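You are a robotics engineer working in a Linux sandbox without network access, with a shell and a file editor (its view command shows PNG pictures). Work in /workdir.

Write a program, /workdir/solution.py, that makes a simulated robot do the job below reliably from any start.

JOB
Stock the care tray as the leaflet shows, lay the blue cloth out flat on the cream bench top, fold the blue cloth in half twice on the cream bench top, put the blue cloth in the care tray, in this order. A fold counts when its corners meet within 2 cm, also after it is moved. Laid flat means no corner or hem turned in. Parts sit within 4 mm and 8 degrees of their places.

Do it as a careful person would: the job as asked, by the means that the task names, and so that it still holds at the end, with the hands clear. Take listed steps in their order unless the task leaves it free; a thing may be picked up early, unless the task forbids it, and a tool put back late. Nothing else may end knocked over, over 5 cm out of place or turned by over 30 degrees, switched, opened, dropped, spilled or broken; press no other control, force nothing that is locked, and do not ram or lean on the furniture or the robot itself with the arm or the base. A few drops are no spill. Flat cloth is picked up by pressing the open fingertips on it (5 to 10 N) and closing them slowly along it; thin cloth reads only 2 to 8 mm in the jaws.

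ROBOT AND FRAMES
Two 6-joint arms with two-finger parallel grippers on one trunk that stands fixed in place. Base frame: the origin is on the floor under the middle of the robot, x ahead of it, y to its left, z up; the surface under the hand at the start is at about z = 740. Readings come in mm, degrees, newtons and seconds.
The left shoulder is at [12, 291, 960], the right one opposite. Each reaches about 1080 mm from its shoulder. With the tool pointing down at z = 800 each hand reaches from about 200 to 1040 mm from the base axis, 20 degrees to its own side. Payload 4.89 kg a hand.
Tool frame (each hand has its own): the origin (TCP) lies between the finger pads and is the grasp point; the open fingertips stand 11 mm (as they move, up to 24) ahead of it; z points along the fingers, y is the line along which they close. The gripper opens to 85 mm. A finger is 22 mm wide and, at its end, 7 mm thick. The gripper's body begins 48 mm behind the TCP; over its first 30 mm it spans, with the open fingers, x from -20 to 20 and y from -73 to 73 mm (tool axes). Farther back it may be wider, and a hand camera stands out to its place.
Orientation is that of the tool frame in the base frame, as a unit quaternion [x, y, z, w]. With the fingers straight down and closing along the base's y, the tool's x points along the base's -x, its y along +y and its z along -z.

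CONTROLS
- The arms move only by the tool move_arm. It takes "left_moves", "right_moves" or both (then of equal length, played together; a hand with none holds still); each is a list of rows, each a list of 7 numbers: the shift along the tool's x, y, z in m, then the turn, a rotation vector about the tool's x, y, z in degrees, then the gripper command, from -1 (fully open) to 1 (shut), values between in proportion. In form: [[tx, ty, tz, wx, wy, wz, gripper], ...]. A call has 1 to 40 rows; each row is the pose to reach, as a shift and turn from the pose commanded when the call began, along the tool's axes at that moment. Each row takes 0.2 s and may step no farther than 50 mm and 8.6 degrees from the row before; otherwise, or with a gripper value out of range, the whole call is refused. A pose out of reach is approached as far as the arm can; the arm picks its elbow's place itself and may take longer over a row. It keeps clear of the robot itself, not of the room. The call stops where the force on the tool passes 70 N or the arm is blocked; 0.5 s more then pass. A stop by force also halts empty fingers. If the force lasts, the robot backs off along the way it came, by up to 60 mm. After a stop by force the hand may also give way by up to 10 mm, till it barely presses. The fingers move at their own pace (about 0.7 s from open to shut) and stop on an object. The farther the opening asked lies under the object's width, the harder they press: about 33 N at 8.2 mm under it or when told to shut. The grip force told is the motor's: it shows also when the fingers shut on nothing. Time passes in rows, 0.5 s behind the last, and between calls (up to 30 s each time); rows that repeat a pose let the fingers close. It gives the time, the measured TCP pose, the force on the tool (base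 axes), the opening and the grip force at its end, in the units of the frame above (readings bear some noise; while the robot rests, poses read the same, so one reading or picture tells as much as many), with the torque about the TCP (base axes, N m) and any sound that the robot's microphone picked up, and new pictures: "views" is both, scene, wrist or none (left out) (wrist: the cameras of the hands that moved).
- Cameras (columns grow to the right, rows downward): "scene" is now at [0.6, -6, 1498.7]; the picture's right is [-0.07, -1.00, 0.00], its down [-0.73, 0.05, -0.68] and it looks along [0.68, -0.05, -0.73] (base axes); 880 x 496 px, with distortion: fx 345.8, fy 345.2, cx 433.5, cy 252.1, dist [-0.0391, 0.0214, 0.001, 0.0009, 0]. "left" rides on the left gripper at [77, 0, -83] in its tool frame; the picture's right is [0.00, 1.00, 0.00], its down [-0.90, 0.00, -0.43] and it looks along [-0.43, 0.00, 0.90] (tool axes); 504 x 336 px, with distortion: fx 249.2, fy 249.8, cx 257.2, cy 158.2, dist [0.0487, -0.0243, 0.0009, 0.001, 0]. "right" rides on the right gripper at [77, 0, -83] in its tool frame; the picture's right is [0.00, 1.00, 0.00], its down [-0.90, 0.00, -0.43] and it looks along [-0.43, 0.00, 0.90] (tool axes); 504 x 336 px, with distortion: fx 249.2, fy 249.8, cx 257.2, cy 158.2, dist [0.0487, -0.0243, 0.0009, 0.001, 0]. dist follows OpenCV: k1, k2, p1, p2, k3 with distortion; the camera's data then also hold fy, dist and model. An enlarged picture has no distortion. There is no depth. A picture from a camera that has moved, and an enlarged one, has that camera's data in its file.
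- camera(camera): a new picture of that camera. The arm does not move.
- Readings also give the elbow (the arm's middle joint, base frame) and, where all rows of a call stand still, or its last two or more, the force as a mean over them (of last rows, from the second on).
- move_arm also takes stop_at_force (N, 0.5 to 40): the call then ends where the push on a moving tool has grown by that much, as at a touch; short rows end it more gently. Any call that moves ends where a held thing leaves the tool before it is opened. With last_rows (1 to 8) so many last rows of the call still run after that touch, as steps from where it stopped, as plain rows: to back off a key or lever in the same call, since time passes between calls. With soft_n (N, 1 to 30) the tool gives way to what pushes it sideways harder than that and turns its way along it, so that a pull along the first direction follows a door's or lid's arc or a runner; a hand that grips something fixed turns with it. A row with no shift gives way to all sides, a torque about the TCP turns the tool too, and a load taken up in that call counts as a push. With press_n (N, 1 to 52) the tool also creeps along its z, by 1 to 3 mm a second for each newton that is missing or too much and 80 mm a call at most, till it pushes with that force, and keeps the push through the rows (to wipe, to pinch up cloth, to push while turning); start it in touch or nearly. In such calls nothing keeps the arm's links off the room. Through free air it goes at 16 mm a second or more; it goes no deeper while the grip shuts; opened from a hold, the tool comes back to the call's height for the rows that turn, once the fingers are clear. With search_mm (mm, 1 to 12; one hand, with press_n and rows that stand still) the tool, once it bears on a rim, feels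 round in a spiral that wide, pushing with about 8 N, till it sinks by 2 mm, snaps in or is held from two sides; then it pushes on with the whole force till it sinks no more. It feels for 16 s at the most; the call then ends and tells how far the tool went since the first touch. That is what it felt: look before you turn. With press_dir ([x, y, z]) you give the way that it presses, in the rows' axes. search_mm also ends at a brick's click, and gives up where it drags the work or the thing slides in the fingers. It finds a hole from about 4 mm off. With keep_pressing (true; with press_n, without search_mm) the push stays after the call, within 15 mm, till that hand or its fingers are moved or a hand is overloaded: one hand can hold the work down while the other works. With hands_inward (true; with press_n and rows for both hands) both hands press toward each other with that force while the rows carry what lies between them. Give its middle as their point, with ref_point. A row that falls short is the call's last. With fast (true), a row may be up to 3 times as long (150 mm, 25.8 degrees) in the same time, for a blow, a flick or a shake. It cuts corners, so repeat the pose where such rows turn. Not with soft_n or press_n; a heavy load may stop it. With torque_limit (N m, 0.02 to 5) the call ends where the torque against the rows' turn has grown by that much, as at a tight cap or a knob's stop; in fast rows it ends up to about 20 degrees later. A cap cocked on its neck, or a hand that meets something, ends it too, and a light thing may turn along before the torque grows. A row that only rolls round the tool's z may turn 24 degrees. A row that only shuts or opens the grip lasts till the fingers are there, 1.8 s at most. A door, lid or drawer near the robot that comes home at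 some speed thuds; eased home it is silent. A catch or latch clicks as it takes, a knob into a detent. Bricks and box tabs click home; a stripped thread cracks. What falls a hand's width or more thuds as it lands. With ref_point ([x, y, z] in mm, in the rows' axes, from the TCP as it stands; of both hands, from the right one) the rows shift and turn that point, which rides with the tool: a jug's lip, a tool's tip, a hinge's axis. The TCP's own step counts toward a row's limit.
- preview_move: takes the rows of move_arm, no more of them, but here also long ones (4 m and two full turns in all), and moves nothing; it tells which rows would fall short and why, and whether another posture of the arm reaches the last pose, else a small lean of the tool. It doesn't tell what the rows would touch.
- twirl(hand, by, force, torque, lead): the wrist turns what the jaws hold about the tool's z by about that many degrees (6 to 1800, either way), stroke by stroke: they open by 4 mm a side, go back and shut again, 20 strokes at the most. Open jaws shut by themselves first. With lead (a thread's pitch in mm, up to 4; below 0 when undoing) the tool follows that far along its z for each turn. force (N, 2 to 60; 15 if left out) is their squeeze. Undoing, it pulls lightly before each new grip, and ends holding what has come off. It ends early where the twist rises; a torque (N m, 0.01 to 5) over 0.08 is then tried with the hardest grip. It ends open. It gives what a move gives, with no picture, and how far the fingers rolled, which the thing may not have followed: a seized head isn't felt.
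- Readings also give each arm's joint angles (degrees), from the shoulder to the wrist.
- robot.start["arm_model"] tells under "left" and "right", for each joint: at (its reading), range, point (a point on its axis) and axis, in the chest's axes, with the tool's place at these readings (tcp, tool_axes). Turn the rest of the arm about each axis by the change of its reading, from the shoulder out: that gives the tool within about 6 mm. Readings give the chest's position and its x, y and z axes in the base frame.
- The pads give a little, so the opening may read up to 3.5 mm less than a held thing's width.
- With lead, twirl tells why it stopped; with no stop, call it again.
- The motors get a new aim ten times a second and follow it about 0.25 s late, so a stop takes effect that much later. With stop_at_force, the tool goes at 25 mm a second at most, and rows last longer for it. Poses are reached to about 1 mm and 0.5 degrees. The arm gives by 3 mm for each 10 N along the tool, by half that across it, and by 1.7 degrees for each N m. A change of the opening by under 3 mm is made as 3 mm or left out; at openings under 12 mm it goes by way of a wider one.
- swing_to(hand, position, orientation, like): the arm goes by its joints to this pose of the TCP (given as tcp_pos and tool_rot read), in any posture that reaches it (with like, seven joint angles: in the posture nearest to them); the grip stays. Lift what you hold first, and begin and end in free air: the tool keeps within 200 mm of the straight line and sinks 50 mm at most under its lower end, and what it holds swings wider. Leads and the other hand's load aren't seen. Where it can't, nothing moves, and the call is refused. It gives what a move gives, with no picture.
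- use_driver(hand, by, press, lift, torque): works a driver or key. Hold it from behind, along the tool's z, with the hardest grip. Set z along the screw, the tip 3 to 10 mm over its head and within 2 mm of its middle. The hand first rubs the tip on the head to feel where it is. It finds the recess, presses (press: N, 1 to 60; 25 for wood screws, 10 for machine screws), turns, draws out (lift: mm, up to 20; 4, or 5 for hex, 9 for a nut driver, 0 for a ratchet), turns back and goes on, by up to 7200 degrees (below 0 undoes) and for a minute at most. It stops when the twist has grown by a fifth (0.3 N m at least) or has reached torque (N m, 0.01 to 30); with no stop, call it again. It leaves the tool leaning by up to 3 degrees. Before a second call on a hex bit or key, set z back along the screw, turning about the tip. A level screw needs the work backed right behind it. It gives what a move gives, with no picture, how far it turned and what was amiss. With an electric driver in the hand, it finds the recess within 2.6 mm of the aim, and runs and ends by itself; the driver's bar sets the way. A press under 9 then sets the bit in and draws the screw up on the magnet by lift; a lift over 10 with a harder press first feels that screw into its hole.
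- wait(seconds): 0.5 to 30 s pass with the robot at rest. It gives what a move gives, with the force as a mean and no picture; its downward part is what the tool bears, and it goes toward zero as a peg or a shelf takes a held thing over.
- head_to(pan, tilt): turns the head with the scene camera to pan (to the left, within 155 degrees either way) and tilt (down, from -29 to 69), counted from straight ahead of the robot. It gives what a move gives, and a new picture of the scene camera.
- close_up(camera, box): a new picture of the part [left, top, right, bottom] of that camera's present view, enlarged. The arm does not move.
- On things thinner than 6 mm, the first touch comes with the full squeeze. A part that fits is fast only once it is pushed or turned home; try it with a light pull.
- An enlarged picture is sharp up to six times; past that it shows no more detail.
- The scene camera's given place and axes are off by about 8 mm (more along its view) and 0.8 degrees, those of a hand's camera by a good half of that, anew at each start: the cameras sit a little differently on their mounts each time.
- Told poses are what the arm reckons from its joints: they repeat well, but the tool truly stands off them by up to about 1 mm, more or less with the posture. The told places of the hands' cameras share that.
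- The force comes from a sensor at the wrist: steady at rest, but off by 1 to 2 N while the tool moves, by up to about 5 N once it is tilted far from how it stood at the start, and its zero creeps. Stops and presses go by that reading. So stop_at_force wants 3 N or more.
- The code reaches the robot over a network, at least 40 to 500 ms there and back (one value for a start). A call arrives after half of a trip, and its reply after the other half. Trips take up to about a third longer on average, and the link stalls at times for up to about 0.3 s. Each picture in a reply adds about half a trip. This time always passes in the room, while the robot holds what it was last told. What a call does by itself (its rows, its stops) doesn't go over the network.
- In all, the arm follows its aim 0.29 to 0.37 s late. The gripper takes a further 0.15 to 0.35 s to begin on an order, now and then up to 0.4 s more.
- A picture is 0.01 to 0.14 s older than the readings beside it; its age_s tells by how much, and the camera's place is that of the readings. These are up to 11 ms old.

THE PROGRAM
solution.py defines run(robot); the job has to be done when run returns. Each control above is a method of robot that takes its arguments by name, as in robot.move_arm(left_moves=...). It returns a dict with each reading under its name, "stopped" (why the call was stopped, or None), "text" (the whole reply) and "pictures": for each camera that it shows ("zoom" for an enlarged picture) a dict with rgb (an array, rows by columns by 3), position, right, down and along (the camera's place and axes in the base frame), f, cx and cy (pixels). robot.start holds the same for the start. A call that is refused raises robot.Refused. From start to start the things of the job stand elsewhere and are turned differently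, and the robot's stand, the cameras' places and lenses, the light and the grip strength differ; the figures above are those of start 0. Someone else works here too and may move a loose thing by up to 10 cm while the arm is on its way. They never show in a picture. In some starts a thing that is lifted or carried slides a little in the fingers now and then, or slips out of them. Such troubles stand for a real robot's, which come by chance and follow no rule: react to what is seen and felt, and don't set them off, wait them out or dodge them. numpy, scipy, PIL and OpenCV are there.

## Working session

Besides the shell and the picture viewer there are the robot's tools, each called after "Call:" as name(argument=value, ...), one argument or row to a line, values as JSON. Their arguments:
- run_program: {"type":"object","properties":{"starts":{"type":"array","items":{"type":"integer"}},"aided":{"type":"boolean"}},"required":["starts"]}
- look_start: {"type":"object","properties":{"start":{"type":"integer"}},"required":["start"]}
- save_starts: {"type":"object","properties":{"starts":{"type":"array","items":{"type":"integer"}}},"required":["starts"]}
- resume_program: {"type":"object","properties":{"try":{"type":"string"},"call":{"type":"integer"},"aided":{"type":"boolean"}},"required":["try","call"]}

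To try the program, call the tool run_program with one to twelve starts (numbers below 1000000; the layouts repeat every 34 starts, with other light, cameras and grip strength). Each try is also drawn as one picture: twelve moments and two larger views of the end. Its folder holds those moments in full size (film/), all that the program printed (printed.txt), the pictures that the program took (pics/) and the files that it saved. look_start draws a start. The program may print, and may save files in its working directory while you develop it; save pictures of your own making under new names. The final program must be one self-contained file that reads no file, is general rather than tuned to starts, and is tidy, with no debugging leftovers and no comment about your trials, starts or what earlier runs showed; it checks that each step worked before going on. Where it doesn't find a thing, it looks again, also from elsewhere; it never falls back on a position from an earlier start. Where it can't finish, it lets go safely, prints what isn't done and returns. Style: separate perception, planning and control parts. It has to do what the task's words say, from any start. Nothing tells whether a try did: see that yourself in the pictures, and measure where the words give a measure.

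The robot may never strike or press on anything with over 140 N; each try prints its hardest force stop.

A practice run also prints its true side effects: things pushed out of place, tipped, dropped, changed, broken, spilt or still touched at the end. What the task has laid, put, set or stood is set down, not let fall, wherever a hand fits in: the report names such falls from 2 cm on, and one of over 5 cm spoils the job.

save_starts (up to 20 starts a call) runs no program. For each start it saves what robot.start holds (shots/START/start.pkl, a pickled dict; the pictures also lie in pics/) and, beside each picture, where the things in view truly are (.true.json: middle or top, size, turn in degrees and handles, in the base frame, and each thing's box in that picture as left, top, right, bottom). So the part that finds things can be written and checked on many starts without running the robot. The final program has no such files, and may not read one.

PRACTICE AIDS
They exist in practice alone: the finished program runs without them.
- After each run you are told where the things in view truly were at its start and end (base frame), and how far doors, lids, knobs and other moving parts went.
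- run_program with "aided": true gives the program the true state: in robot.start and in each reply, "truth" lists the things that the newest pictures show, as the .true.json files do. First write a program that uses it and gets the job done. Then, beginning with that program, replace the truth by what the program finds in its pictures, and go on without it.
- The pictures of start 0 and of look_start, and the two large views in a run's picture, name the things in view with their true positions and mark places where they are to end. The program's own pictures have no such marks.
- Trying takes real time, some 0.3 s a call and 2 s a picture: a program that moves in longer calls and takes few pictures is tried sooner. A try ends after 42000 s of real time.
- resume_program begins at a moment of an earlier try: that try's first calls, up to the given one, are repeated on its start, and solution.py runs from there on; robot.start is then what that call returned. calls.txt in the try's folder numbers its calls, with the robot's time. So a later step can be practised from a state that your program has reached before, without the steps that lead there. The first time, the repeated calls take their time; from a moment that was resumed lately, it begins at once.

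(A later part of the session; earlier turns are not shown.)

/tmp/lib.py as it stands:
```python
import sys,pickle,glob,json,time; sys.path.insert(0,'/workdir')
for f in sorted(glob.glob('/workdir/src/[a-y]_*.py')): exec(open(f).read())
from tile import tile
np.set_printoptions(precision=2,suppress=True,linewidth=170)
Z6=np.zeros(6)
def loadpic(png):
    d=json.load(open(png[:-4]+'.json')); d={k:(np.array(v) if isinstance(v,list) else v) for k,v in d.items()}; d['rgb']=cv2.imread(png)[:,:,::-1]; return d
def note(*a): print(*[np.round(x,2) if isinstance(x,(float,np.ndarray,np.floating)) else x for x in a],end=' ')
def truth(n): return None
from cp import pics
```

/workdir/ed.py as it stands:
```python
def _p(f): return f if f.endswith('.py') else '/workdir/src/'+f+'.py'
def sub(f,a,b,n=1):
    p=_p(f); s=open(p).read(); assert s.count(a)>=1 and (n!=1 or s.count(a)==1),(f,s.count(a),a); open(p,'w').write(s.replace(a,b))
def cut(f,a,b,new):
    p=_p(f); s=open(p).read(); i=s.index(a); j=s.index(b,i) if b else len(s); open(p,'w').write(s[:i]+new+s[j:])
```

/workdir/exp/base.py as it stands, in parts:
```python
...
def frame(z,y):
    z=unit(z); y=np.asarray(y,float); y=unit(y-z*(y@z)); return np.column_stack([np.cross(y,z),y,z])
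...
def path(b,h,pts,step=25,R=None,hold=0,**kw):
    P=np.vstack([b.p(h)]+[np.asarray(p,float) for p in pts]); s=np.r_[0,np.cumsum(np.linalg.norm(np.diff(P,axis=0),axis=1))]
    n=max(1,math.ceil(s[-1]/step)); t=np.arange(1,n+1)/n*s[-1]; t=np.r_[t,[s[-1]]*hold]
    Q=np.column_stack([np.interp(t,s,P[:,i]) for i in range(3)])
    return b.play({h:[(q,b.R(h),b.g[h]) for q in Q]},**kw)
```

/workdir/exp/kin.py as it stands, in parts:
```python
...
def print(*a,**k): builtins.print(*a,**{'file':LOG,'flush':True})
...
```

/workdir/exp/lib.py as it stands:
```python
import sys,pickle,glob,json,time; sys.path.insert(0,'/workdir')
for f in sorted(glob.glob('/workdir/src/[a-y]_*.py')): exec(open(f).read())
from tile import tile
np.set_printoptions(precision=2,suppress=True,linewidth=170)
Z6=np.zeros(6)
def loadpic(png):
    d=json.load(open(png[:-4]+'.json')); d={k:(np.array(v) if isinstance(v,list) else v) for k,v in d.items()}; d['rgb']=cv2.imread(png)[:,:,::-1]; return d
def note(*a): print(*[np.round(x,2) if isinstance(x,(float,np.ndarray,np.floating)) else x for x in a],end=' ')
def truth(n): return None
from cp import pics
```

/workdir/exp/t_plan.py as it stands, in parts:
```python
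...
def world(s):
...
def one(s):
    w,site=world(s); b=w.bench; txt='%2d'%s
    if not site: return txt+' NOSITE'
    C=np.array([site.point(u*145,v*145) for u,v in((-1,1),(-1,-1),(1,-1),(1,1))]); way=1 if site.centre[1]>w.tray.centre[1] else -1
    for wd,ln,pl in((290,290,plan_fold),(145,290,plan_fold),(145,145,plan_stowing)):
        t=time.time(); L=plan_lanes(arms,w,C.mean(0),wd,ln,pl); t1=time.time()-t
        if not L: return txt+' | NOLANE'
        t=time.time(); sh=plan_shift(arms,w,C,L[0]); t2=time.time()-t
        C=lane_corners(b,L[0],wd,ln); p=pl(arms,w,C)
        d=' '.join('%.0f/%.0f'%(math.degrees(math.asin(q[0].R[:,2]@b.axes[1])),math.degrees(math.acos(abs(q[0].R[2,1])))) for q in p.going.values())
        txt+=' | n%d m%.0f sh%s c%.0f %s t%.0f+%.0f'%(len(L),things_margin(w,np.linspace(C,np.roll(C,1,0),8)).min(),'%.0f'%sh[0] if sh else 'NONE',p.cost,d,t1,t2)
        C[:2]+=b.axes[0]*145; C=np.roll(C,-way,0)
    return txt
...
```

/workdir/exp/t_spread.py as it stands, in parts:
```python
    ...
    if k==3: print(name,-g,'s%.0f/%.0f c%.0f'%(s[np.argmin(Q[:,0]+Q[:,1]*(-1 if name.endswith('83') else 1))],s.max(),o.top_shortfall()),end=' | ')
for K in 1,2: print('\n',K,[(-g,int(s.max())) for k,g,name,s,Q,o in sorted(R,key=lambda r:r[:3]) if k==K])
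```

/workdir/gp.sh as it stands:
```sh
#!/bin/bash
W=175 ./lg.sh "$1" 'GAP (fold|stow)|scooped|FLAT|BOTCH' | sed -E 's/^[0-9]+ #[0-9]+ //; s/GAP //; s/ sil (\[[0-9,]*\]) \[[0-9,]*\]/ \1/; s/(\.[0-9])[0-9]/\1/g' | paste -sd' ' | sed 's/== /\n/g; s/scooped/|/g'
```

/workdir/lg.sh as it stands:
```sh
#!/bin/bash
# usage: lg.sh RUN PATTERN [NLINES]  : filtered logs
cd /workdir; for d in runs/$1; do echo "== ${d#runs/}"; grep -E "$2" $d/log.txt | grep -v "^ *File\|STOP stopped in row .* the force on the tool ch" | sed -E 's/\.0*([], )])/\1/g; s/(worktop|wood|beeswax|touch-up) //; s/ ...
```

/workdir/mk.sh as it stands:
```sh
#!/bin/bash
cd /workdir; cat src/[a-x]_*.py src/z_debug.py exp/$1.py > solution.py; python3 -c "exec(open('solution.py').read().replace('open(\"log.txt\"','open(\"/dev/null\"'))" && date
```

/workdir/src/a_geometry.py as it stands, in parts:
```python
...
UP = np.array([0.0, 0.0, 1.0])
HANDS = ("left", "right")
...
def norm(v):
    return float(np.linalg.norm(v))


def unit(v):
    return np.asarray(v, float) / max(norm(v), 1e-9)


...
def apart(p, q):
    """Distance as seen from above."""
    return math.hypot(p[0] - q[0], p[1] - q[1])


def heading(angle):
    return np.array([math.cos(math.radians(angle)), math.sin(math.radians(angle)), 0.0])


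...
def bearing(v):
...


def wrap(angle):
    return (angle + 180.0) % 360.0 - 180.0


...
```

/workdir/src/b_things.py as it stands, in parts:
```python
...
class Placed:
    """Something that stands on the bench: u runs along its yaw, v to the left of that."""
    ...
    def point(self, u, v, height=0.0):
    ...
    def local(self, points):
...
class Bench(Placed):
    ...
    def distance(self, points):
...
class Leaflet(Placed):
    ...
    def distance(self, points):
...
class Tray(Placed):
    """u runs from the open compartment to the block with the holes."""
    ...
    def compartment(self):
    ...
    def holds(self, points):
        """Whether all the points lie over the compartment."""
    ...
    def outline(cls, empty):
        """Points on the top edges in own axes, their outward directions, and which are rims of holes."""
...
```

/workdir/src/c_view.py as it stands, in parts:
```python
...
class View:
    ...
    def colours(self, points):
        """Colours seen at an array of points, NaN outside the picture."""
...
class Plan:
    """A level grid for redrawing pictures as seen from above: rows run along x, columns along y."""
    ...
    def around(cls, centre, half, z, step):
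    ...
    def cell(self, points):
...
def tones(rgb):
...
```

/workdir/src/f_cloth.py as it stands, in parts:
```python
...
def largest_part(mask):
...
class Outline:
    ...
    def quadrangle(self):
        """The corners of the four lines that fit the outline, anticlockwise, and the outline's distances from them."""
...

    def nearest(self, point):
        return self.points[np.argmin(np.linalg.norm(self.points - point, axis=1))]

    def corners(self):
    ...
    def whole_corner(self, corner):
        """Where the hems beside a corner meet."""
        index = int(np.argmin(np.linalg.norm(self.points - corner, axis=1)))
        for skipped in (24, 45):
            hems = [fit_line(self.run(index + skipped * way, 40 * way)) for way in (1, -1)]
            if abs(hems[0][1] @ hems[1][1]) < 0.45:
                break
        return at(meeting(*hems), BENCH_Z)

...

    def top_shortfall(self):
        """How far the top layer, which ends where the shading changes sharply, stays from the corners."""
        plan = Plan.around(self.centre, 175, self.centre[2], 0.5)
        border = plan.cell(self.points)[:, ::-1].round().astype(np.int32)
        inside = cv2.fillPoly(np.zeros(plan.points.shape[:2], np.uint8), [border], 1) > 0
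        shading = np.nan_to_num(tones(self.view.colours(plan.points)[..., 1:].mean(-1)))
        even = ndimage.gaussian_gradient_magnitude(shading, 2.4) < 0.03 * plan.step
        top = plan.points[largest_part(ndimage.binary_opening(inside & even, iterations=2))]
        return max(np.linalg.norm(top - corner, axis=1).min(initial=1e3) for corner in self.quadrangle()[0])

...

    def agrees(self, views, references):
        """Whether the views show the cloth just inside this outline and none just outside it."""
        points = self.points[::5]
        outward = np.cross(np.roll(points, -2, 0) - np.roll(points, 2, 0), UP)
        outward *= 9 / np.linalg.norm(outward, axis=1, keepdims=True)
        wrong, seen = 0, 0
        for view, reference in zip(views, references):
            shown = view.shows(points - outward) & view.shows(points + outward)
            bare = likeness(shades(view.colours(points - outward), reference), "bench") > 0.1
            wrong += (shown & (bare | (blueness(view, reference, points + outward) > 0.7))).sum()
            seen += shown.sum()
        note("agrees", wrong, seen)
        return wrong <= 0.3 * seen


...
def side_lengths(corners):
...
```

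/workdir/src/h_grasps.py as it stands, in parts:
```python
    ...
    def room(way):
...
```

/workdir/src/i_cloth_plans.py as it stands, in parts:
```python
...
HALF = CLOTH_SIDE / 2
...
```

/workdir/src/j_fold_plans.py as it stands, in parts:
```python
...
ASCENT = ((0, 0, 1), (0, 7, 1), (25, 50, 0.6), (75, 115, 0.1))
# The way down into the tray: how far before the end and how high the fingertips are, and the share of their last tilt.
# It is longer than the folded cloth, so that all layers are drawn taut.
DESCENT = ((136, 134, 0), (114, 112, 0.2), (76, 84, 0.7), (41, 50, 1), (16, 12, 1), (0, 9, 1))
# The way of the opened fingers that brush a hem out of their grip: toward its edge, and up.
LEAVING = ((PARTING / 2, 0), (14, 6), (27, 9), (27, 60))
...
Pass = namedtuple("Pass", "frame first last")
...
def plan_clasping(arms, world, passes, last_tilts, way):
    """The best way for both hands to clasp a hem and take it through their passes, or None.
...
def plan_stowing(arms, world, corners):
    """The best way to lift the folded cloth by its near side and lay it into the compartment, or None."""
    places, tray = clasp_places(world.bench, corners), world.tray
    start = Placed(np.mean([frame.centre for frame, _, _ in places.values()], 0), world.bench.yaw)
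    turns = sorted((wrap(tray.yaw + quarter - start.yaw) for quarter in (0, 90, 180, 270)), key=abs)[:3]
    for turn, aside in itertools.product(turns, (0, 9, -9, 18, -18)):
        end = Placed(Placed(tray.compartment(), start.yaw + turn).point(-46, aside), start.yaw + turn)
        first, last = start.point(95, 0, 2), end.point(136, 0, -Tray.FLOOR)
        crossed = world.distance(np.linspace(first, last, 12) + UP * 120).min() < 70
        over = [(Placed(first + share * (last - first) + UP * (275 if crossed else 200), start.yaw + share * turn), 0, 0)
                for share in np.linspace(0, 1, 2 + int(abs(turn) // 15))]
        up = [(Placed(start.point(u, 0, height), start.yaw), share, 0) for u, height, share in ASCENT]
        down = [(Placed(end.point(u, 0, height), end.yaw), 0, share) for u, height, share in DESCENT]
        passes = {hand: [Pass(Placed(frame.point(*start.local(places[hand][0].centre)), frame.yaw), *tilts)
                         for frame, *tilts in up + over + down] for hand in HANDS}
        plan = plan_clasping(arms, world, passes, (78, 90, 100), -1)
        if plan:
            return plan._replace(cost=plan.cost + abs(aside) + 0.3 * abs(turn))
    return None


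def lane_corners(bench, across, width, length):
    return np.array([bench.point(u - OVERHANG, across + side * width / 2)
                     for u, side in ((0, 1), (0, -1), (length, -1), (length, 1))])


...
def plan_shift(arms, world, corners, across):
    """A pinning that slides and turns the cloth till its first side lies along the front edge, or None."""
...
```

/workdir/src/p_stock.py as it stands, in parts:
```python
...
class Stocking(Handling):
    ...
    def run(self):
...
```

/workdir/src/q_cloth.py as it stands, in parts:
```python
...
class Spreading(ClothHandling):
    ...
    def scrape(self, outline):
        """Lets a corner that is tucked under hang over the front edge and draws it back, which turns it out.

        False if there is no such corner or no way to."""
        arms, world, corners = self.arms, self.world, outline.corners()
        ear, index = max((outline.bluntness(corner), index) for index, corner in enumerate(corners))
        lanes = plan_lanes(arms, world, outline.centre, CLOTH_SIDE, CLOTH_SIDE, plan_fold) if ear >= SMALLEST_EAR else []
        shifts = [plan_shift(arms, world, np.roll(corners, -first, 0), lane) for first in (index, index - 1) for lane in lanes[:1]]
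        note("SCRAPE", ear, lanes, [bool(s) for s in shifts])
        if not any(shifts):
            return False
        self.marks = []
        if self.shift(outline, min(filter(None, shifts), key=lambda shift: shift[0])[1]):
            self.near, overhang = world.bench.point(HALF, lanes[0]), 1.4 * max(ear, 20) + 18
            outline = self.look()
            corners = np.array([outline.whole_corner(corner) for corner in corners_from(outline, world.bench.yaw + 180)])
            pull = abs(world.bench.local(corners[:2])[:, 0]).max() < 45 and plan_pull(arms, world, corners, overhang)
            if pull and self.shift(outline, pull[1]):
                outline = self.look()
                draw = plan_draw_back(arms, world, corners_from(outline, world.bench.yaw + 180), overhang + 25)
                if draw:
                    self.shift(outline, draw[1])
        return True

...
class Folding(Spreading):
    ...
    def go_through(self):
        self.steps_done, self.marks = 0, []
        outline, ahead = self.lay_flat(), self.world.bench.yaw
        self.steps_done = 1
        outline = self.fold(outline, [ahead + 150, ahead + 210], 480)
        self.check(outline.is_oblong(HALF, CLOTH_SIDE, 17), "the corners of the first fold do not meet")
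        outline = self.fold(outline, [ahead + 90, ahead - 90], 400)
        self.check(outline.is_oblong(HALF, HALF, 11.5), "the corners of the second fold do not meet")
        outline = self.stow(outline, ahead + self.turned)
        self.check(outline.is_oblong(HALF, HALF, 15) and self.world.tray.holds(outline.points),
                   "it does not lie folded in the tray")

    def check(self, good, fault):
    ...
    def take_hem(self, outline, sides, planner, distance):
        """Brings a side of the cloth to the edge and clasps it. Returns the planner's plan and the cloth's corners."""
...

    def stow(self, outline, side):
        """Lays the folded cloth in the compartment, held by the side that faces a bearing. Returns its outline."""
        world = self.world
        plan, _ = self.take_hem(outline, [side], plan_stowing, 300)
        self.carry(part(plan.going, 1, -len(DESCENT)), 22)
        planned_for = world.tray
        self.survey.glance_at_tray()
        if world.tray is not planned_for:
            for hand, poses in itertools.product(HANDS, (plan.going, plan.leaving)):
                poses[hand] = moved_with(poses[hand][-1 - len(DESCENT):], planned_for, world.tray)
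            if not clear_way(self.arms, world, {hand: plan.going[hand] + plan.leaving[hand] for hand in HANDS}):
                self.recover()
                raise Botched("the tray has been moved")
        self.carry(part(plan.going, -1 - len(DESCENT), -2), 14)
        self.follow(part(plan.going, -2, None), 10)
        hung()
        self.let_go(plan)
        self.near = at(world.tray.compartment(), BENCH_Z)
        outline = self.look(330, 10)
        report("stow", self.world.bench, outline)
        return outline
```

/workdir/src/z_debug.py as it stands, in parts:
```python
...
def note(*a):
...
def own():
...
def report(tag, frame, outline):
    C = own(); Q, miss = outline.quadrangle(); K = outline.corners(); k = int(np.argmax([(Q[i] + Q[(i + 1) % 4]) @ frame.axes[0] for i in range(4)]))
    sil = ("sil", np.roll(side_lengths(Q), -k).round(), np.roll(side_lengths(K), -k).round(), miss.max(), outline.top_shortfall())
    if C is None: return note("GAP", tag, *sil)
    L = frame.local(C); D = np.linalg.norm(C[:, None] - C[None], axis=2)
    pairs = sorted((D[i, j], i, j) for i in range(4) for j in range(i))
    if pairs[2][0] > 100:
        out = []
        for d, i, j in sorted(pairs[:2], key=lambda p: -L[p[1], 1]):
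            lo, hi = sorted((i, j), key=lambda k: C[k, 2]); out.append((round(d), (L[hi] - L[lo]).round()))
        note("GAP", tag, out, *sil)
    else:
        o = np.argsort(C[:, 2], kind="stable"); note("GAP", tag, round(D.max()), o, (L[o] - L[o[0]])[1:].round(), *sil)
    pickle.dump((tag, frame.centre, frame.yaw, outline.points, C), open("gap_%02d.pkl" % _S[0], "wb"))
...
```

```bash
cd /workdir && cat > /tmp/e.py <<'E'
import sys; sys.path.insert(0,'/workdir')
from ed import *
cut('j_fold_plans','# The way down into the tray','# The way of the opened','''# Ways down into the tray: how far before the end and how high the fingertips are, and the share of their last tilt.
# The first draws the cloth over the tray's rim, which pulls all its layers taut; the second needs less room.
OVER_THE_RIM = ((215, 140, 0.5), (150, 90, 1), (100, 70, 1), (65, 50, 1), (35, 26, 1), (20, 15, 1), (0, 13, 1))
WITHIN_THE_RIM = ((136, 134, 0), (114, 112, 0.2), (76, 84, 0.7), (41, 50, 1), (27, 29, 1), (16, 14, 1), (0, 13, 1))
DESCENT = len(OVER_THE_RIM)
''')
cut('j_fold_plans','    turns = sorted((wrap(tray.yaw + quarter','def lane_corners','''    turns = sorted((wrap(tray.yaw + quarter - start.yaw) for quarter in (0, 90, 180, 270)), key=abs)[:3]
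    for turn, descent, aside in itertools.product(turns, (OVER_THE_RIM, WITHIN_THE_RIM), (0, 9, -9, 18, -18)):
        end = Placed(Placed(tray.compartment(), start.yaw + turn).point(-46, aside), start.yaw + turn)
        first, last = start.point(95, 0, 2), end.point(descent[0][0], 0, -Tray.FLOOR)
        if tray.local(last)[0] > Tray.BLOCK_FROM:
            continue
        crossed = world.distance(np.linspace(first, last, 12) + UP * 120).min() < 70
        over = [(Placed(first + share * (last - first) + UP * (275 if crossed else 200), start.yaw + share * turn),
                 0, share * descent[0][2]) for share in np.linspace(0, 1, 2 + int(abs(turn) // 15))]
        up = [(Placed(start.point(u, 0, height), start.yaw), share, 0) for u, height, share in ASCENT]
        down = [(Placed(end.point(u, 0, height), end.yaw), 0, share) for u, height, share in descent]
        passes = {hand: [Pass(Placed(frame.point(*start.local(places[hand][0].centre)), frame.yaw), *tilts)
                         for frame, *tilts in up + over + down] for hand in HANDS}
        plan = plan_clasping(arms, world, passes, (78, 90, 100), -1)
        if plan:
            return plan._replace(cost=plan.cost + abs(aside) + 0.3 * abs(turn) + 60 * (descent is WITHIN_THE_RIM))
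    return None


''')
sub('q_cloth','len(DESCENT)','DESCENT',0)
E
python3 /tmp/e.py; sed -i "s/txt+=' | n%d m%.0f sh%s c%.0f %s t%.0f+%.0f'/if pl is plan_stowing: txt+=' L%.0f T%.0f'%(apart(p.going['left'][-DESCENT].p,p.going['left'][-1].p),bearing(p.going['left'][-1].p-p.going['right'][-1].p)-90)+' | n%d m%.0f sh%s c%.0f %s t%.0f+%.0f'/" exp/t_plan.py; time python3 exp/t_plan.py 0 | paste - - ; time python3 exp/t_plan.py 1 | paste - -
```

```text
 0 L218 T-4 | n4 m44 sh33 c49 -30/40 0/40 t2+0	 1 L218 T0 | n4 m49 sh33 c28 -20/40 -0/40 t2+0
 2 L217 T-3 | n4 m30 sh33 c19 0/46 0/40 t2+0	 3 L215 T4 | n4 m40 sh53 c120 -50/46 -0/33 t2+1
 4 L218 T-6 | n4 m52 sh33 c23 10/46 10/33 t2+0	 5 L218 T4 | n4 m14 sh33 c35 -10/46 20/33 t4+0
 6 L218 T-1 | n4 m35 sh33 c6 -10/33 0/26 t2+0	 7 L218 T4 | n4 m48 sh33 c18 -20/33 -0/26 t2+0
 8 L218 T-1 | n4 m48 sh33 c42 -30/40 -0/26 t2+0	 9 L218 T4 | n4 m51 sh33 c11 -10/40 0/26 t2+0
10 L217 T4 | n4 m39 sh33 c19 0/46 0/40 t2+0	11 L218 T-6 | n4 m51 sh33 c23 10/46 10/33 t2+0
12 L141 T-10 | n4 m45 sh33 c105 -30/40 -0/26 t6+0	13 L218 T0 | n4 m49 sh33 c38 -30/33 0/26 t2+0
14 L218 T-6 | n4 m50 sh33 c84 -40/46 -0/40 t2+0	15 L218 T-9 | n4 m54 sh33 c29 10/40 10/46 t2+0
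16 L218 T-3 | n4 m43 sh33 c11 -10/40 0/26 t2+0	17 L218 T-6 | n4 m15 sh40 c12 -10/40 0/26 t1+0
18 L218 T5 | n4 m40 sh33 c35 10/46 20/33 t2+0	19 L217 T-7 | n4 m37 sh33 c16 0/46 0/33 t2+0
20 L217 T4 | n4 m28 sh33 c19 -0/46 -0/40 t2+0	21 L218 T2 | n4 m49 sh33 c38 -30/33 0/26 t2+0
22 L218 T-2 | n4 m33 sh33 c22 10/46 10/33 t4+0	23 L218 T-1 | n4 m49 sh33 c22 -20/40 0/26 t2+0
24 L217 T0 | n4 m49 sh33 c18 0/46 0/40 t2+0	25 L218 T-6 | n4 m50 sh40 c44 -30/40 0/26 t2+0
26 L217 T1 | n4 m50 sh33 c18 0/46 0/40 t2+0	27 L218 T4 | n4 m48 sh59 c41 -10/52 20/26 t2+1
28 L218 T-8 | n4 m49 sh33 c44 -30/40 0/26 t2+0	29 L218 T3 | n4 m40 sh33 c35 10/52 10/40 t3+0
30 L218 T0 | n4 m49 sh33 c15 -10/40 10/33 t2+0	31 L218 T5 | n4 m49 sh33 c7 -10/33 0/26 t2+0
32 L217 T4 | n4 m50 sh33 c19 0/46 0/40 t2+0	33 L217 T1 | n4 m49 sh33 c18 -0/46 -0/40 t2+0
 0 L136 T-10 | n4 m49 sh33 c179 -50/40 0/40 t7+0	 1 L218 T6 | n4 m48 sh33 c50 -30/40 -0/40 t2+0
 2 L218 T3 | n4 m29 sh33 c35 10/52 10/40 t5+0	 3 L218 T-0 | n4 m24 sh34 c36 -10/33 -0/46 t7+0
 4 L141 T-12 | n4 m56 sh33 c70 0/40 0/33 t4+0	 5 L141 T6 | n4 m46 sh33 c103 -20/40 10/40 t10+0
 6 L141 T-8 | n4 m46 sh33 c104 -30/40 0/26 t6+0	 7 L141 T-1 | n4 m44 sh33 c98 -30/33 -0/26 t7+0
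 8 L215 T81 | n4 m47 sh33 c72 -30/33 -0/26 t11+0	 9 L217 T-2 | n4 m45 sh48 c7 0/40 0/26 t2+0
10 L218 T8 | n4 m39 sh33 c24 -10/46 0/40 t2+0	11 L218 T-6 | n4 m16 sh33 c32 10/46 10/33 t5+0
12 L141 T-4 | n4 m17 sh33 c127 -40/33 -0/26 t5+0	13 L141 T-7 | n4 m49 sh33 c127 -40/33 0/26 t5+0
14 L141 T-7 | n4 m47 sh33 c110 -30/33 -10/40 t8+0	15 NOSITE
16 L217 T6 | n4 m43 sh50 c12 0/40 10/26 t2+0	17 L218 T-4 | n4 m29 sh33 c67 -40/33 0/26 t1+0
18 L218 T1 | n4 m16 shNONE c30 -20/33 -0/46 t2+4	19 L218 T-1 | n4 m23 sh33 c34 -10/40 -10/33 t4+0
20 L218 T-1 | n4 m22 sh33 c22 -10/46 -0/40 t4+0	21 L141 T6 | n4 m46 sh33 c127 -40/33 0/26 t4+0
22 L217 T-5 | n4 m41 sh33 c19 0/46 10/33 t2+0	23 L218 T-6 | n4 m51 sh33 c72 -40/40 0/26 t2+0
24 L218 T10 | n4 m47 sh33 c19 -10/40 0/40 t2+0	25 L141 T-8 | n4 m47 sh33 c128 -40/33 0/26 t5+0
26 L141 T-7 | n4 m42 sh33 c112 -30/33 0/46 t5+0	27 L141 T-0 | n4 m48 sh57 c100 -10/52 20/26 t6+1
28 L218 T-9 | n4 m47 sh33 c44 -30/40 0/26 t2+0	29 L215 T9 | n4 m86 sh46 c138 -50/52 10/40 t25+1
30 L218 T4 | n4 m55 sh33 c49 -30/40 10/33 t2+0	31 L218 T15 | n4 m43 sh33 c10 -10/33 0/26 t2+0
32 L218 T9 | n4 m46 sh33 c36 10/46 20/33 t1+0	33 L218 T-2 | n4 m21 sh33 c35 -20/46 -0/40 t6+0
real	1m53.824s
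user	3m40.212s
sys	0m0.165s

real	3m1.542s
user	5m51.360s
sys	0m0.748s
```

```bash
cd /workdir && grep -H "BUMP care\|TRAY " runs/*/log.txt | cut -c1-170 | sed 's/runs.//; s/.log.txt//' | tail -20; grep -H "BUMP" runs/07[2-7]*/log.txt | grep -v "care tray" | cut -c1-130 | sed 's/runs.//; s/.log.txt//' | tail -20; cat > /tmp/t.py <<'E'
import sys; sys.argv=['x','1']; sys.path.insert(0,'/workdir/exp')
import t_plan as T; from t_plan import *
for seed,s in[(0,12)]+[(1,k) for k in(4,5,6,7,12,13,14,21,25,26,27)]:
    T.SEED=seed; w,site=world(s); c=w.tray.compartment(); print(seed,s,c.round(),'leaflet',w.leaflet.local(c).round(),[round(apart(c,a.base)) for a in arms.values()])
E
python3 /tmp/t.py
```

```text
0 12 [ 724. -165.  746.] leaflet [-295.   45.    6.] [885, 711]
1 4 [694. -97. 746.] leaflet [-264.  -86.    6.] [818, 712]
1 5 [ 703. -206.  746.] leaflet [-223.  -95.    6.] [898, 678]
1 6 [ 743. -120.  746.] leaflet [-258.  -85.    6.] [870, 745]
1 7 [ 696. -253.  746.] leaflet [-319.   -9.    6.] [926, 658]
1 12 [ 788. -103.  746.] leaflet [-228.  104.    6.] [896, 794]
1 13 [ 767. -107.  746.] leaflet [-262.  168.    6.] [881, 773]
1 14 [ 661. -274.  746.] leaflet [-348.  -89.    6.] [918, 618]
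1 21 [ 802. -146.  746.] leaflet [-215.   70.    6.] [933, 791]
1 25 [ 771. -124.  746.] leaflet [-237. -179.    6.] [895, 770]
1 26 [758. -93. 746.] leaflet [-209.   48.    6.] [866, 771]
1 27 [726. -51. 746.] leaflet [-293.  -81.    6.] [815, 761]
```

```bash
cd /workdir && sed -i 's/((215, 140, 0.5), (150, 90, 1),/((215, 140, 2), (150, 90, 1.3),/' src/j_fold_plans.py && python3 exp/t_plan.py 0 3 12 14 27 15 29 | paste - - ; python3 exp/t_plan.py 1 0 4 5 6 7 12 13 14 21 25 26 27 | paste - -
```

```text
 3 L215 T4 | n4 m40 sh53 c120 -50/46 -0/33 t2+0	12 L210 T-10 | n4 m45 sh33 c20 -20/33 -0/26 t2+0
14 L210 T-6 | n4 m50 sh33 c24 -10/46 -0/40 t2+0	27 L210 T4 | n4 m48 sh59 c15 10/40 10/26 t2+1
15 L210 T-9 | n4 m54 sh33 c29 10/40 10/46 t2+0	29 L210 T3 | n4 m40 sh33 c35 10/52 10/40 t3+0
 0 L136 T-10 | n4 m49 sh33 c179 -50/40 0/40 t7+0	 4 L210 T-12 | n4 m56 sh33 c10 0/40 0/33 t2+0
 5 L210 T6 | n4 m46 sh33 c29 -10/40 20/33 t2+0	 6 L210 T-8 | n4 m46 sh33 c12 -10/40 0/26 t2+0
 7 L210 T-2 | n4 m20 sh33 c21 -20/26 10/26 t2+0	12 L210 T-4 | n4 m17 sh33 c19 -20/33 -0/26 t1+0
13 L210 T-7 | n4 m49 sh33 c19 -20/33 0/26 t1+0	14 L210 T-7 | n4 m47 sh33 c34 -20/40 -10/40 t2+0
21 L210 T6 | n4 m46 sh33 c39 -30/33 0/26 t1+0	25 L210 T-8 | n4 m47 sh33 c44 -30/40 0/26 t1+0
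26 L210 T-8 | n4 m42 sh33 c30 -10/46 0/46 t1+0	27 L210 T-0 | n4 m48 sh57 c14 10/40 10/26 t1+1
```

```bash
cd /workdir && sed -i "s/\[(-g,int(s.max())) for/['%d:%d'%(-g,o.top_shortfall()) for/" exp/t_spread.py && time python3 exp/t_spread.py | tr -d "',"
```

```text
076/63 33 s31/31 c27 | 075/50 31 s32/32 c14 | 077/67 25 s27/27 c20 | 077/70 22 s20/20 c15 | 077/68 21 s23/23 c12 | 077/71 21 s22/22 c16 | 077/66 20 s15/15 c8 | 077/68 20 s22/22 c19 | 077/69 20 s4/6 c6 | 076/57 19 s19/19 c16 | 075/44 18 s18/18 c17 | 076/64 16 s8/8 c12 | 076/65 16 s8/8 c13 | 077/67 16 s14/14 c15 | 077/95 16 s9/9 c11 | 075/51 15 s14/14 c17 | 077/75 15 s7/9 c11 | 075/47 14 s4/5 c5 | 075/48 14 s16/16 c13 | 075/53 14 s11/11 c10 | 075/55 14 s3/11 c10 | 076/60 14 s12/12 c9 | 075/46 13 s8/11 c13 | 076/56 13 s11/11 c13 | 076/61 13 s9/9 c11 | 077/72 13 s9/9 c10 | 075/48 12 s10/10 c12 | 075/50 12 s9/9 c14 | 077/73 12 s13/13 c14 | 075/45 11 s11/11 c9 | 075/52 11 s14/14 c12 | 076/59 11 s6/9 c5 | 076/62 11 s6/6 c8 | 077/74 11 s10/10 c7 | 077/76 11 s13/22 c9 | 076/83 10 s11/11 c7 | 075/54 9 s5/8 c5 | 076/58 8 s8/8 c6 | 076/77 8 s8/13 c11 | 072/32 -1 s15/15 c11 | 072/33 -1 s6/6 c8 | 072/34 -1 s17/17 c17 | 072/35 -1 s3/6 c5 | 072/36 -1 s5/22 c6 | 072/37 -1 s6/26 c11 | 072/37 -1 s10/10 c7 | 072/38 -1 s5/5 c8 | 072/39 -1 s9/10 c9 | 072/40 -1 s4/5 c6 | 072/41 -1 s5/9 c10 | 072/42 -1 s3/6 c6 | 
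 1 [22:5 22:4 21:5 21:3 21:6 20:7 20:7 19:8 18:7 18:4 17:5 17:5 16:7 16:5 15:5 14:4 14:3 14:3 14:6 13:3 13:6 13:8 12:4 12:4 11:3 11:3 11:7 10:6 10:6 10:7 9:5 9:11 9:4 9:4 8:5 8:6 8:13 7:3 6:5 5:5 4:7 -1:7 -1:7 -1:6 -1:3 -1:6 -1:4 -1:5 -1:3 -1:7 -1:5 -1:6 -1:6]

 2 [168:6 25:4 24:9 22:5 21:3 20:2 19:3 18:5 18:6 17:9 17:4 16:2 16:4 16:3 16:3 15:3 15:2 14:2 14:5 14:4 14:6 13:4 13:5 13:2 12:3 12:5 12:5 12:10 12:3 12:4 12:4 11:7 10:4 9:4 9:4 9:6 9:3 9:4 8:2 7:4 -1:3 -1:8 -1:8 -1:5 -1:6 -1:5 -1:4 -1:2 -1:4 -1:3 -1:3 -1:3]
real	0m35.052s
user	0m36.978s
sys	0m4.615s
```

```bash
cd /workdir && cat exp/t_stages.py | head -30; python3 exp/t_stages.py '07[67]_*'; ./gp.sh '077_start6[6-9]'
```

```text
import glob,re,sys,numpy as np
def arr(l): return np.array(eval(l[l.rindex('[['):]))
def gap(C): return np.linalg.norm(C[:,None]-C[None],axis=2).max()
rows=[]
for g in sys.argv[1:]:
  for D in sorted(glob.glob('/workdir/runs/'+g)):
    L=open(D+'/log.txt').read().split('\n')
    for i,l in enumerate(L):
        if 'GAP stow' not in l: continue
        last=lambda k: max(j for j in range(i) if k in L[j])
        try:
            f=last('GAP fold'); st=[arr([x for x in L[:f] if 'TRUE' in x][-1])]
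            s=last('GAP shifted'); st.append(arr([x for x in L[:s] if 'TRUE' in x][-1]))
            st+= [arr(L[last('CLASP')]),arr(L[last('clasped')]),arr(L[last(' hang ')]),arr(L[last('TRUE')])]
        except Exception as e: print(D,e); continue
        o=np.argsort(st[0][:,2]+st[1][:,2]+st[2][:,2]+st[3][:,2]+st[5][:,2],kind='stable')
        fm=lambda C:' '.join('%3d,%-3d'%tuple(x) for x in (C[o][1:]-C[o][0])[:,:2])
        print(D[-10:].replace('_start','/').replace('/0','')[-6:],[int(gap(C)) for C in st],'shf',fm(st[1]),'clp',fm(st[3]),'u%d'%st[3][:,0].mean(),'hang',' '.join('%3d,%-3d'%(a,c) for a,b,c in st[4][o]),'v%d'%st[4][:,1].mean(),'end',fm(st[5]))
        rows.append([gap(C) for C in st])
print(np.mean(rows,0).round(1),np.percentile(rows,85,axis=0).round(1))
76/56 [11, 12, 15, 10, 9, 12] shf  -4,-4    7,-8    2,-9  clp  -4,-3    3,-7   -2,-7  u-17 hang  -1,-2   -1,3    -1,-6    1,0   v-62 end   0,-3   11,-6    6,-5 
76/57 [12, 11, 13, 13, 13, 18] shf   7,-2   -3,3     2,7   clp   4,-5   -5,2    -3,6   u-15 hang  -1,-7    0,-14  -1,-6    1,-5  v-75 end  15,-4    3,1     3,7  
76/58 [9, 10, 10, 14, 13, 7] shf  -6,-4   -3,-5  -10,1   clp  -6,-4   -3,-5   -9,1   u-13 hang  -1,-13  -1,-6    0,-8    0,0   v-72 end  -1,-4    2,-5   -3,1  
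76/59 [9, 8, 12, 8, 7, 11] shf   4,-1    0,0     7,5   clp   2,0    -2,1     4,6   u-18 hang   0,-7    0,-8    1,-6    1,-11 v-66 end   4,-2    3,-1   11,3  
76/60 [17, 15, 15, 14, 13, 14] shf  -9,5    -6,-2   -9,-1  clp  -7,6    -7,-2  -10,0   u-17 hang   0,-10   0,0     0,-1    1,3   v-63 end  -5,1     3,-3    1,-1 
76/61 [15, 13, 13, 17, 15, 13] shf  -9,-2   -7,2   -10,5   clp -12,-1  -10,3   -13,8   u-15 hang   0,-20   0,-9    0,-11   1,-6  v-62 end   0,-3    4,2     1,7  
76/62 [12, 11, 11, 13, 10, 11] shf  -8,4    -2,2    -9,2   clp  -8,3    -5,1   -11,2   u-14 hang  -2,-18  -2,-11  -2,-14  -1,-8  v-68 end  -2,2     2,1    -1,1  
76/63 [25, 25, 28, 22, 21, 32] shf   5,-7   -2,9    14,6   clp   3,-8   -2,11   11,13  u-16 hang  -1,-2    0,-5    0,2     1,-14 v-58 end  15,-7    1,7    26,12 
76/64 [18, 17, 25, 9, 10, 16] shf   5,2     2,-6    8,-1  clp   3,2     1,-7    4,-5  u-16 hang  -2,-4   -1,-6    0,-2    1,-7  v-66 end   2,2     2,-7    8,1  
76/65 [17, 16, 15, 13, 13, 15] shf  -8,-3   -7,6    -9,-1  clp  -5,-2  -10,6   -10,-3  u-18 hang  -1,-13  -1,-6    2,-2    1,-2  v-65 end  -8,-1   -5,7    -4,-1 
76/77 [12, 11, 16, 10, 9, 8] shf   8,0     4,-5    3,5   clp   4,0     0,-4   -2,6   u-19 hang  -1,-2   -1,-8    0,-3    1,-1  v-63 end   5,1     4,-3    2,5  
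76/83 [14, 13, 19, 8, 9, 10] shf   4,3    12,5     7,7   clp   1,4     6,6     2,8   u-19 hang   1,3     1,0     2,-4    2,0   v67 end   4,1     9,1     6,3  
77/66 [24, 13, 12, 13, 12, 20] shf  -3,2    -7,-1   -4,8   clp  -4,3    -9,0    -6,8   u-15 hang  -1,-12   0,-8    0,-1    0,-3  v-71 end  10,-2   11,-6   18,0  
77/67 [12, 12, 12, 11, 11, 25] shf   5,-8    1,3     4,3   clp   2,-9   -1,2     0,1   u-17 hang  -1,-1    0,-2    0,2     1,-1  v-64 end  16,-19   3,-2   16,-8 
77/67 [13, 13, 15, 10, 12, 15] shf   5,-1   -1,-2    8,-9  clp   0,0    -4,-1    2,-9  u-13 hang  -1,-8    1,-7    0,-2    0,-11 v-72 end   4,2    -4,3     5,-5 
77/68 [12, 12, 12, 11, 12, 19] shf  -2,4     6,-5    2,-2  clp  -1,4     4,-5    1,-1  u-16 hang  -1,-3   -2,-1    0,-8    1,-4  v-70 end  -2,4    13,-8   11,-3 
77/68 [12, 11, 16, 9, 9, 21] shf   1,4     3,-7    2,4   clp  -1,4     0,-5   -1,4   u-18 hang  -1,-2   -1,0     0,-2    1,0   v-66 end   5,4    16,-13  15,-3 
77/69 [21, 21, 29, 17, 17, 19] shf   6,-1    0,1     3,8   clp   4,-2   -3,2    -4,10  u-17 hang  -1,-3    0,-10   0,0     1,3   v-64 end   8,-1    4,2     5,10 
77/70 [17, 17, 18, 11, 12, 22] shf  -6,-3   10,0     1,-8  clp  -3,-2    6,0    -1,-8  u-13 hang   0,-6   -1,-2    1,-14   0,-5  v-64 end  -9,6    11,-3    0,-9 
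77/71 [15, 13, 21, 11, 14, 21] shf   9,0    11,-7    4,-4  clp   7,-2    7,-8    0,-3  u-17 hang   0,-2    0,-12   0,-13   2,-2  v-72 end  18,-2   20,-7   13,-2 
77/72 [15, 14, 16, 6, 8, 12] shf   4,-2    5,-5   12,-4  clp   0,-2   -1,-5    4,-5  u-18 hang  -1,2    -1,1     0,2     1,-4  v-61 end   6,-3    5,-6    7,-3 
77/73 [7, 7, 7, 7, 8, 12] shf   0,-4   -6,0    -4,0   clp  -2,-3   -7,0    -6,1   u-11 hang  -1,-19   0,-16  -1,-13   0,-11 v-65 end   5,-5   -5,0     6,-1 
77/74 [12, 11, 13, 11, 11, 11] shf   4,-5    1,6     3,-4  clp   0,-5   -2,6    -1,-4  u-19 hang  -1,-6    0,-8    0,-4    1,-6  v-66 end   3,-5   -1,4     4,-3 
77/75 [15, 13, 13, 7, 6, 15] shf   5,7     1,2     1,7   clp   4,5    -1,0    -2,6   u-17 hang  -3,-7   -1,-11  -1,-7    0,-6  v-72 end   7,6     7,2     6,7  
77/76 [9, 9, 10, 6, 7, 11] shf   4,-2    4,1     9,3   clp   2,-2    2,1     5,4   u-11 hang  -2,-11  -1,-15  -1,-14   0,-18 v-72 end   1,-1    1,1    11,-1 
77/95 [19, 19, 25, 12, 12, 16] shf   3,1    11,1     4,-5  clp  -1,1     8,-3   -3,-4  u-19 hang  -1,-2   -1,-2    0,-14   1,-2  v-58 end   1,1    16,-2    7,-1 
[14.9 13.8 16.3 11.7 11.8 16. ] [19.1 17.  22.2 14.2 13.7 21.3]

077_start66 FLAT | (20/52 10/40) fold ((7 [4,-5,2]) (20 [-13,1,15])) [290,151,295,141] 5.2 7.1 | (0/46 10/40) fold 24 [0,3,2,1] [[-2,-3,0],[2,7,4],[-12,-0,21]] [150,145,152,143] 7.0 9.7 | (-10/46 -0/40) stow 20 [0,3,2,1] [[10,-2,3],[11,-6,4],[18,0,9]] [148,148,146,151] 4.5 8.2 
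077_start67 FLAT | (20/46 10/40) fold ((6 [-0,-3,5]) (7 [2,-5,4])) [297,144,297,147] 4.8 3.9 | (-0/46 10/40) fold 12 [2,0,1,3] [[8,5,3],[-3,0,3],[-3,4,8]] [148,147,149,145] 5.6 4.2 | (0/46 0/40) stow 25 [0,3,2,1] [[0,11,4],[-16,19,5],[-13,17,8]] [140,146,158,161] 14.3 19.9 BOTCHED it does not lie folded in the tray FLAT | (20/46 0/40) fold ((22 [20,-4,7]) (20 [-19,6,3])) [289,160,299,150] 6.6 5.9 | (10/40 10/40) fold 168 [3,2,0,1] [[93,-117,3],[94,-136,10],[89,-142,12]] [162,150,163,143] 4.8 6.4 BOTCHED the corners of the second fold do not meet FLAT | (20/46 10/40) fold ((14 [-0,-6,13]) (2 [1,-2,1])) [300,144,295,146] 5.0 3.2 | (0/46 10/40) fold 14 [2,3,1,0] [[0,7,4],[1,-0,6],[8,9,7]] [152,147,149,150] 5.0 6.0 | (-10/46 0/40) stow 16 [2,1,3,0] [[-4,3,12],[4,2,12],[5,-5,14]] [142,152,152,151] 6.6 15.5 
077_start68 FLAT | (10/46 0/40) fold ((3 [1,-3,1]) (5 [-3,0,4])) [290,146,299,141] 6.5 5.0 | (-10/40 0/40) fold 13 [1,0,2,3] [[-4,-3,1],[-6,-6,1],[-10,-8,1]] [150,151,148,147] 4.7 4.1 | (-10/40 -0/40) stow 20 [2,3,1,0] [[-2,4,0],[13,-8,5],[11,-3,7]] [142,150,151,164] 5.2 19.0 BOTCHED it does not lie folded in the tray FLAT | (10/46 -0/40) fold ((6 [-2,-6,1]) (4 [2,-3,1])) [293,146,297,147] 4.0 5.6 | (-10/40 -0/40) fold 13 [2,1,0,3] [[-3,0,1],[9,2,5],[-2,1,5]] [146,139,151,152] 4.1 5.4 | (-10/40 0/40) stow 21 [2,1,0,3] [[5,4,1],[16,-13,5],[15,-3,6]] [139,149,152,153] 8.5 12.3 
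077_start69 FLAT | (10/46 0/40) fold ((10 [-6,2,8]) (6 [-3,-3,4])) [293,146,295,142] 5.9 7.5 | (-10/40 -0/40) fold 22 [1,0,3,2] [[1,6,3],[-1,-0,6],[-8,4,20]] [146,151,151,146] 5.1 5.2 | (0/40 10/40) stow 20 [1,0,3,2] [[8,-1,4],[4,2,7],[5,10,16]] [150,151,145,151] 2.1 6.5
```

```bash
cd /workdir && cat > /tmp/e.py <<'E'
import sys; sys.path.insert(0,'/workdir')
from ed import *
cut('f_cloth','    def top_shortfall','    def agrees','''    def top_layer(self):
        """Points of the top layer, which ends where the shading changes sharply."""
        plan = Plan.around(self.centre, 175, self.centre[2], 0.5)
        border = plan.cell(self.points)[:, ::-1].round().astype(np.int32)
        inside = cv2.fillPoly(np.zeros(plan.points.shape[:2], np.uint8), [border], 1) > 0
        shading = np.nan_to_num(tones(self.view.colours(plan.points)[..., 1:].mean(-1)))
        even = ndimage.gaussian_gradient_magnitude(shading, 2.4) < 0.03 * plan.step
        top = largest_part(ndimage.binary_opening(inside & even, iterations=2))
        return plan.points[ndimage.binary_dilation(top, np.ones((3, 3)), iterations=4) if top.any() else inside]

    def corner_spread(self, outward):
        """How far apart the layers' tips are seen at the corner that points toward a bearing."""
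        corners = self.quadrangle()[0]
        corners = np.roll(corners, -np.argmax(corners @ heading(outward)), 0)
        outward = bearing(unit(corners[0] - corners[1]) + unit(corners[0] - corners[3]))
        near, top = self.run(self.index_of(corners[0]) - 35, 70), self.top_layer()
        tips = [points[np.argmax(points @ heading(outward + turn))] for points, turn in ((near, -30), (near, 30), (top, 0))]
        return max(side_lengths(np.array(tips)))

    def is_oblong(self, width, length, leeway):
        """Whether it has the shape of the cloth folded to this size."""
        sides = np.array(side_lengths(self.quadrangle()[0]))
        excess = min((np.roll(sides, first) - (width, length) * 2 for first in (0, 1)), key=norm)
        return -16 < excess.min() and excess.max() < leeway and 0.93 < self.area / (width * length) < 1.14

''')
sub('f_cloth','''    def nearest(self, point):
        return self.points[np.argmin(np.linalg.norm(self.points - point, axis=1))]
''','''    def index_of(self, point):
        return int(np.argmin(np.linalg.norm(self.points - point, axis=1)))

    def nearest(self, point):
        return self.points[self.index_of(point)]
''')
sub('f_cloth','''        index = int(np.argmin(np.linalg.norm(self.points - corner, axis=1)))
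''','''        index = self.index_of(corner)
''')
sub('q_cloth','''        outline = self.stow(outline, ahead + self.turned)
        self.check(outline.is_oblong(HALF, HALF, 15) and self.world.tray.holds(outline.points),
                   "it does not lie folded in the tray")
''','''        outline, tips = self.stow(outline, self.turned)
        self.check(outline.is_oblong(HALF, HALF, 15) and outline.corner_spread(tips) < 18.5
                   and self.world.tray.holds(outline.points), "it does not lie folded in the tray")
''')
sub('q_cloth','''    def stow(self, outline, side):
        """Lays the folded cloth in the compartment, held by the side that faces a bearing. Returns its outline."""
        world = self.world
        plan, _ = self.take_hem(outline, [side], plan_stowing, 300)
''','''    def stow(self, outline, side):
        """Lays the folded cloth in the compartment, held by the side that faces so far round from its far one.

        Returns its outline, and the bearing of the corner between those two sides."""
        world = self.world
        plan, _ = self.take_hem(outline, [world.bench.yaw + side], plan_stowing, 300)
''')
sub('q_cloth','''        report("stow", self.world.bench, outline)
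        return outline
''','''        left = bearing(plan.going["left"][-1].p - plan.going["right"][-1].p)
        report("stow", self.world.bench, outline); note("GAP stow spread", outline.corner_spread(left + 90 - wrap(side) / 2), left + 90 - wrap(side) / 2, own() is not None and bearing(own().mean(0) - outline.centre))
        return outline, left + 90 - wrap(side) / 2
''')
sub('z_debug',', miss.max(), outline.top_shortfall())',', miss.max())')
sub('q_cloth','''        shifts = [plan_shift(arms, world, np.roll(corners, -first, 0), lane) for first in (index, index - 1) for lane in lanes[:1]]
''','''        shifts = [plan_shift(arms, world, np.roll(corners, -first, 0), lane)
                  for first in (index, index - 1) for lane in lanes[:1]]
''')
E
python3 /tmp/e.py; sed -i "s/if 'GAP stow' not in l: continue/if 'GAP stow' not in l or 'spread' in l: continue/" exp/t_stages.py; python3 final.py; ./mk.sh w1
```

```text
unused globals []
hole undefined {'BLOCK_TOP'} unused set()
3036 lines; over 130: 0
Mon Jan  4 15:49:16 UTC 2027
```

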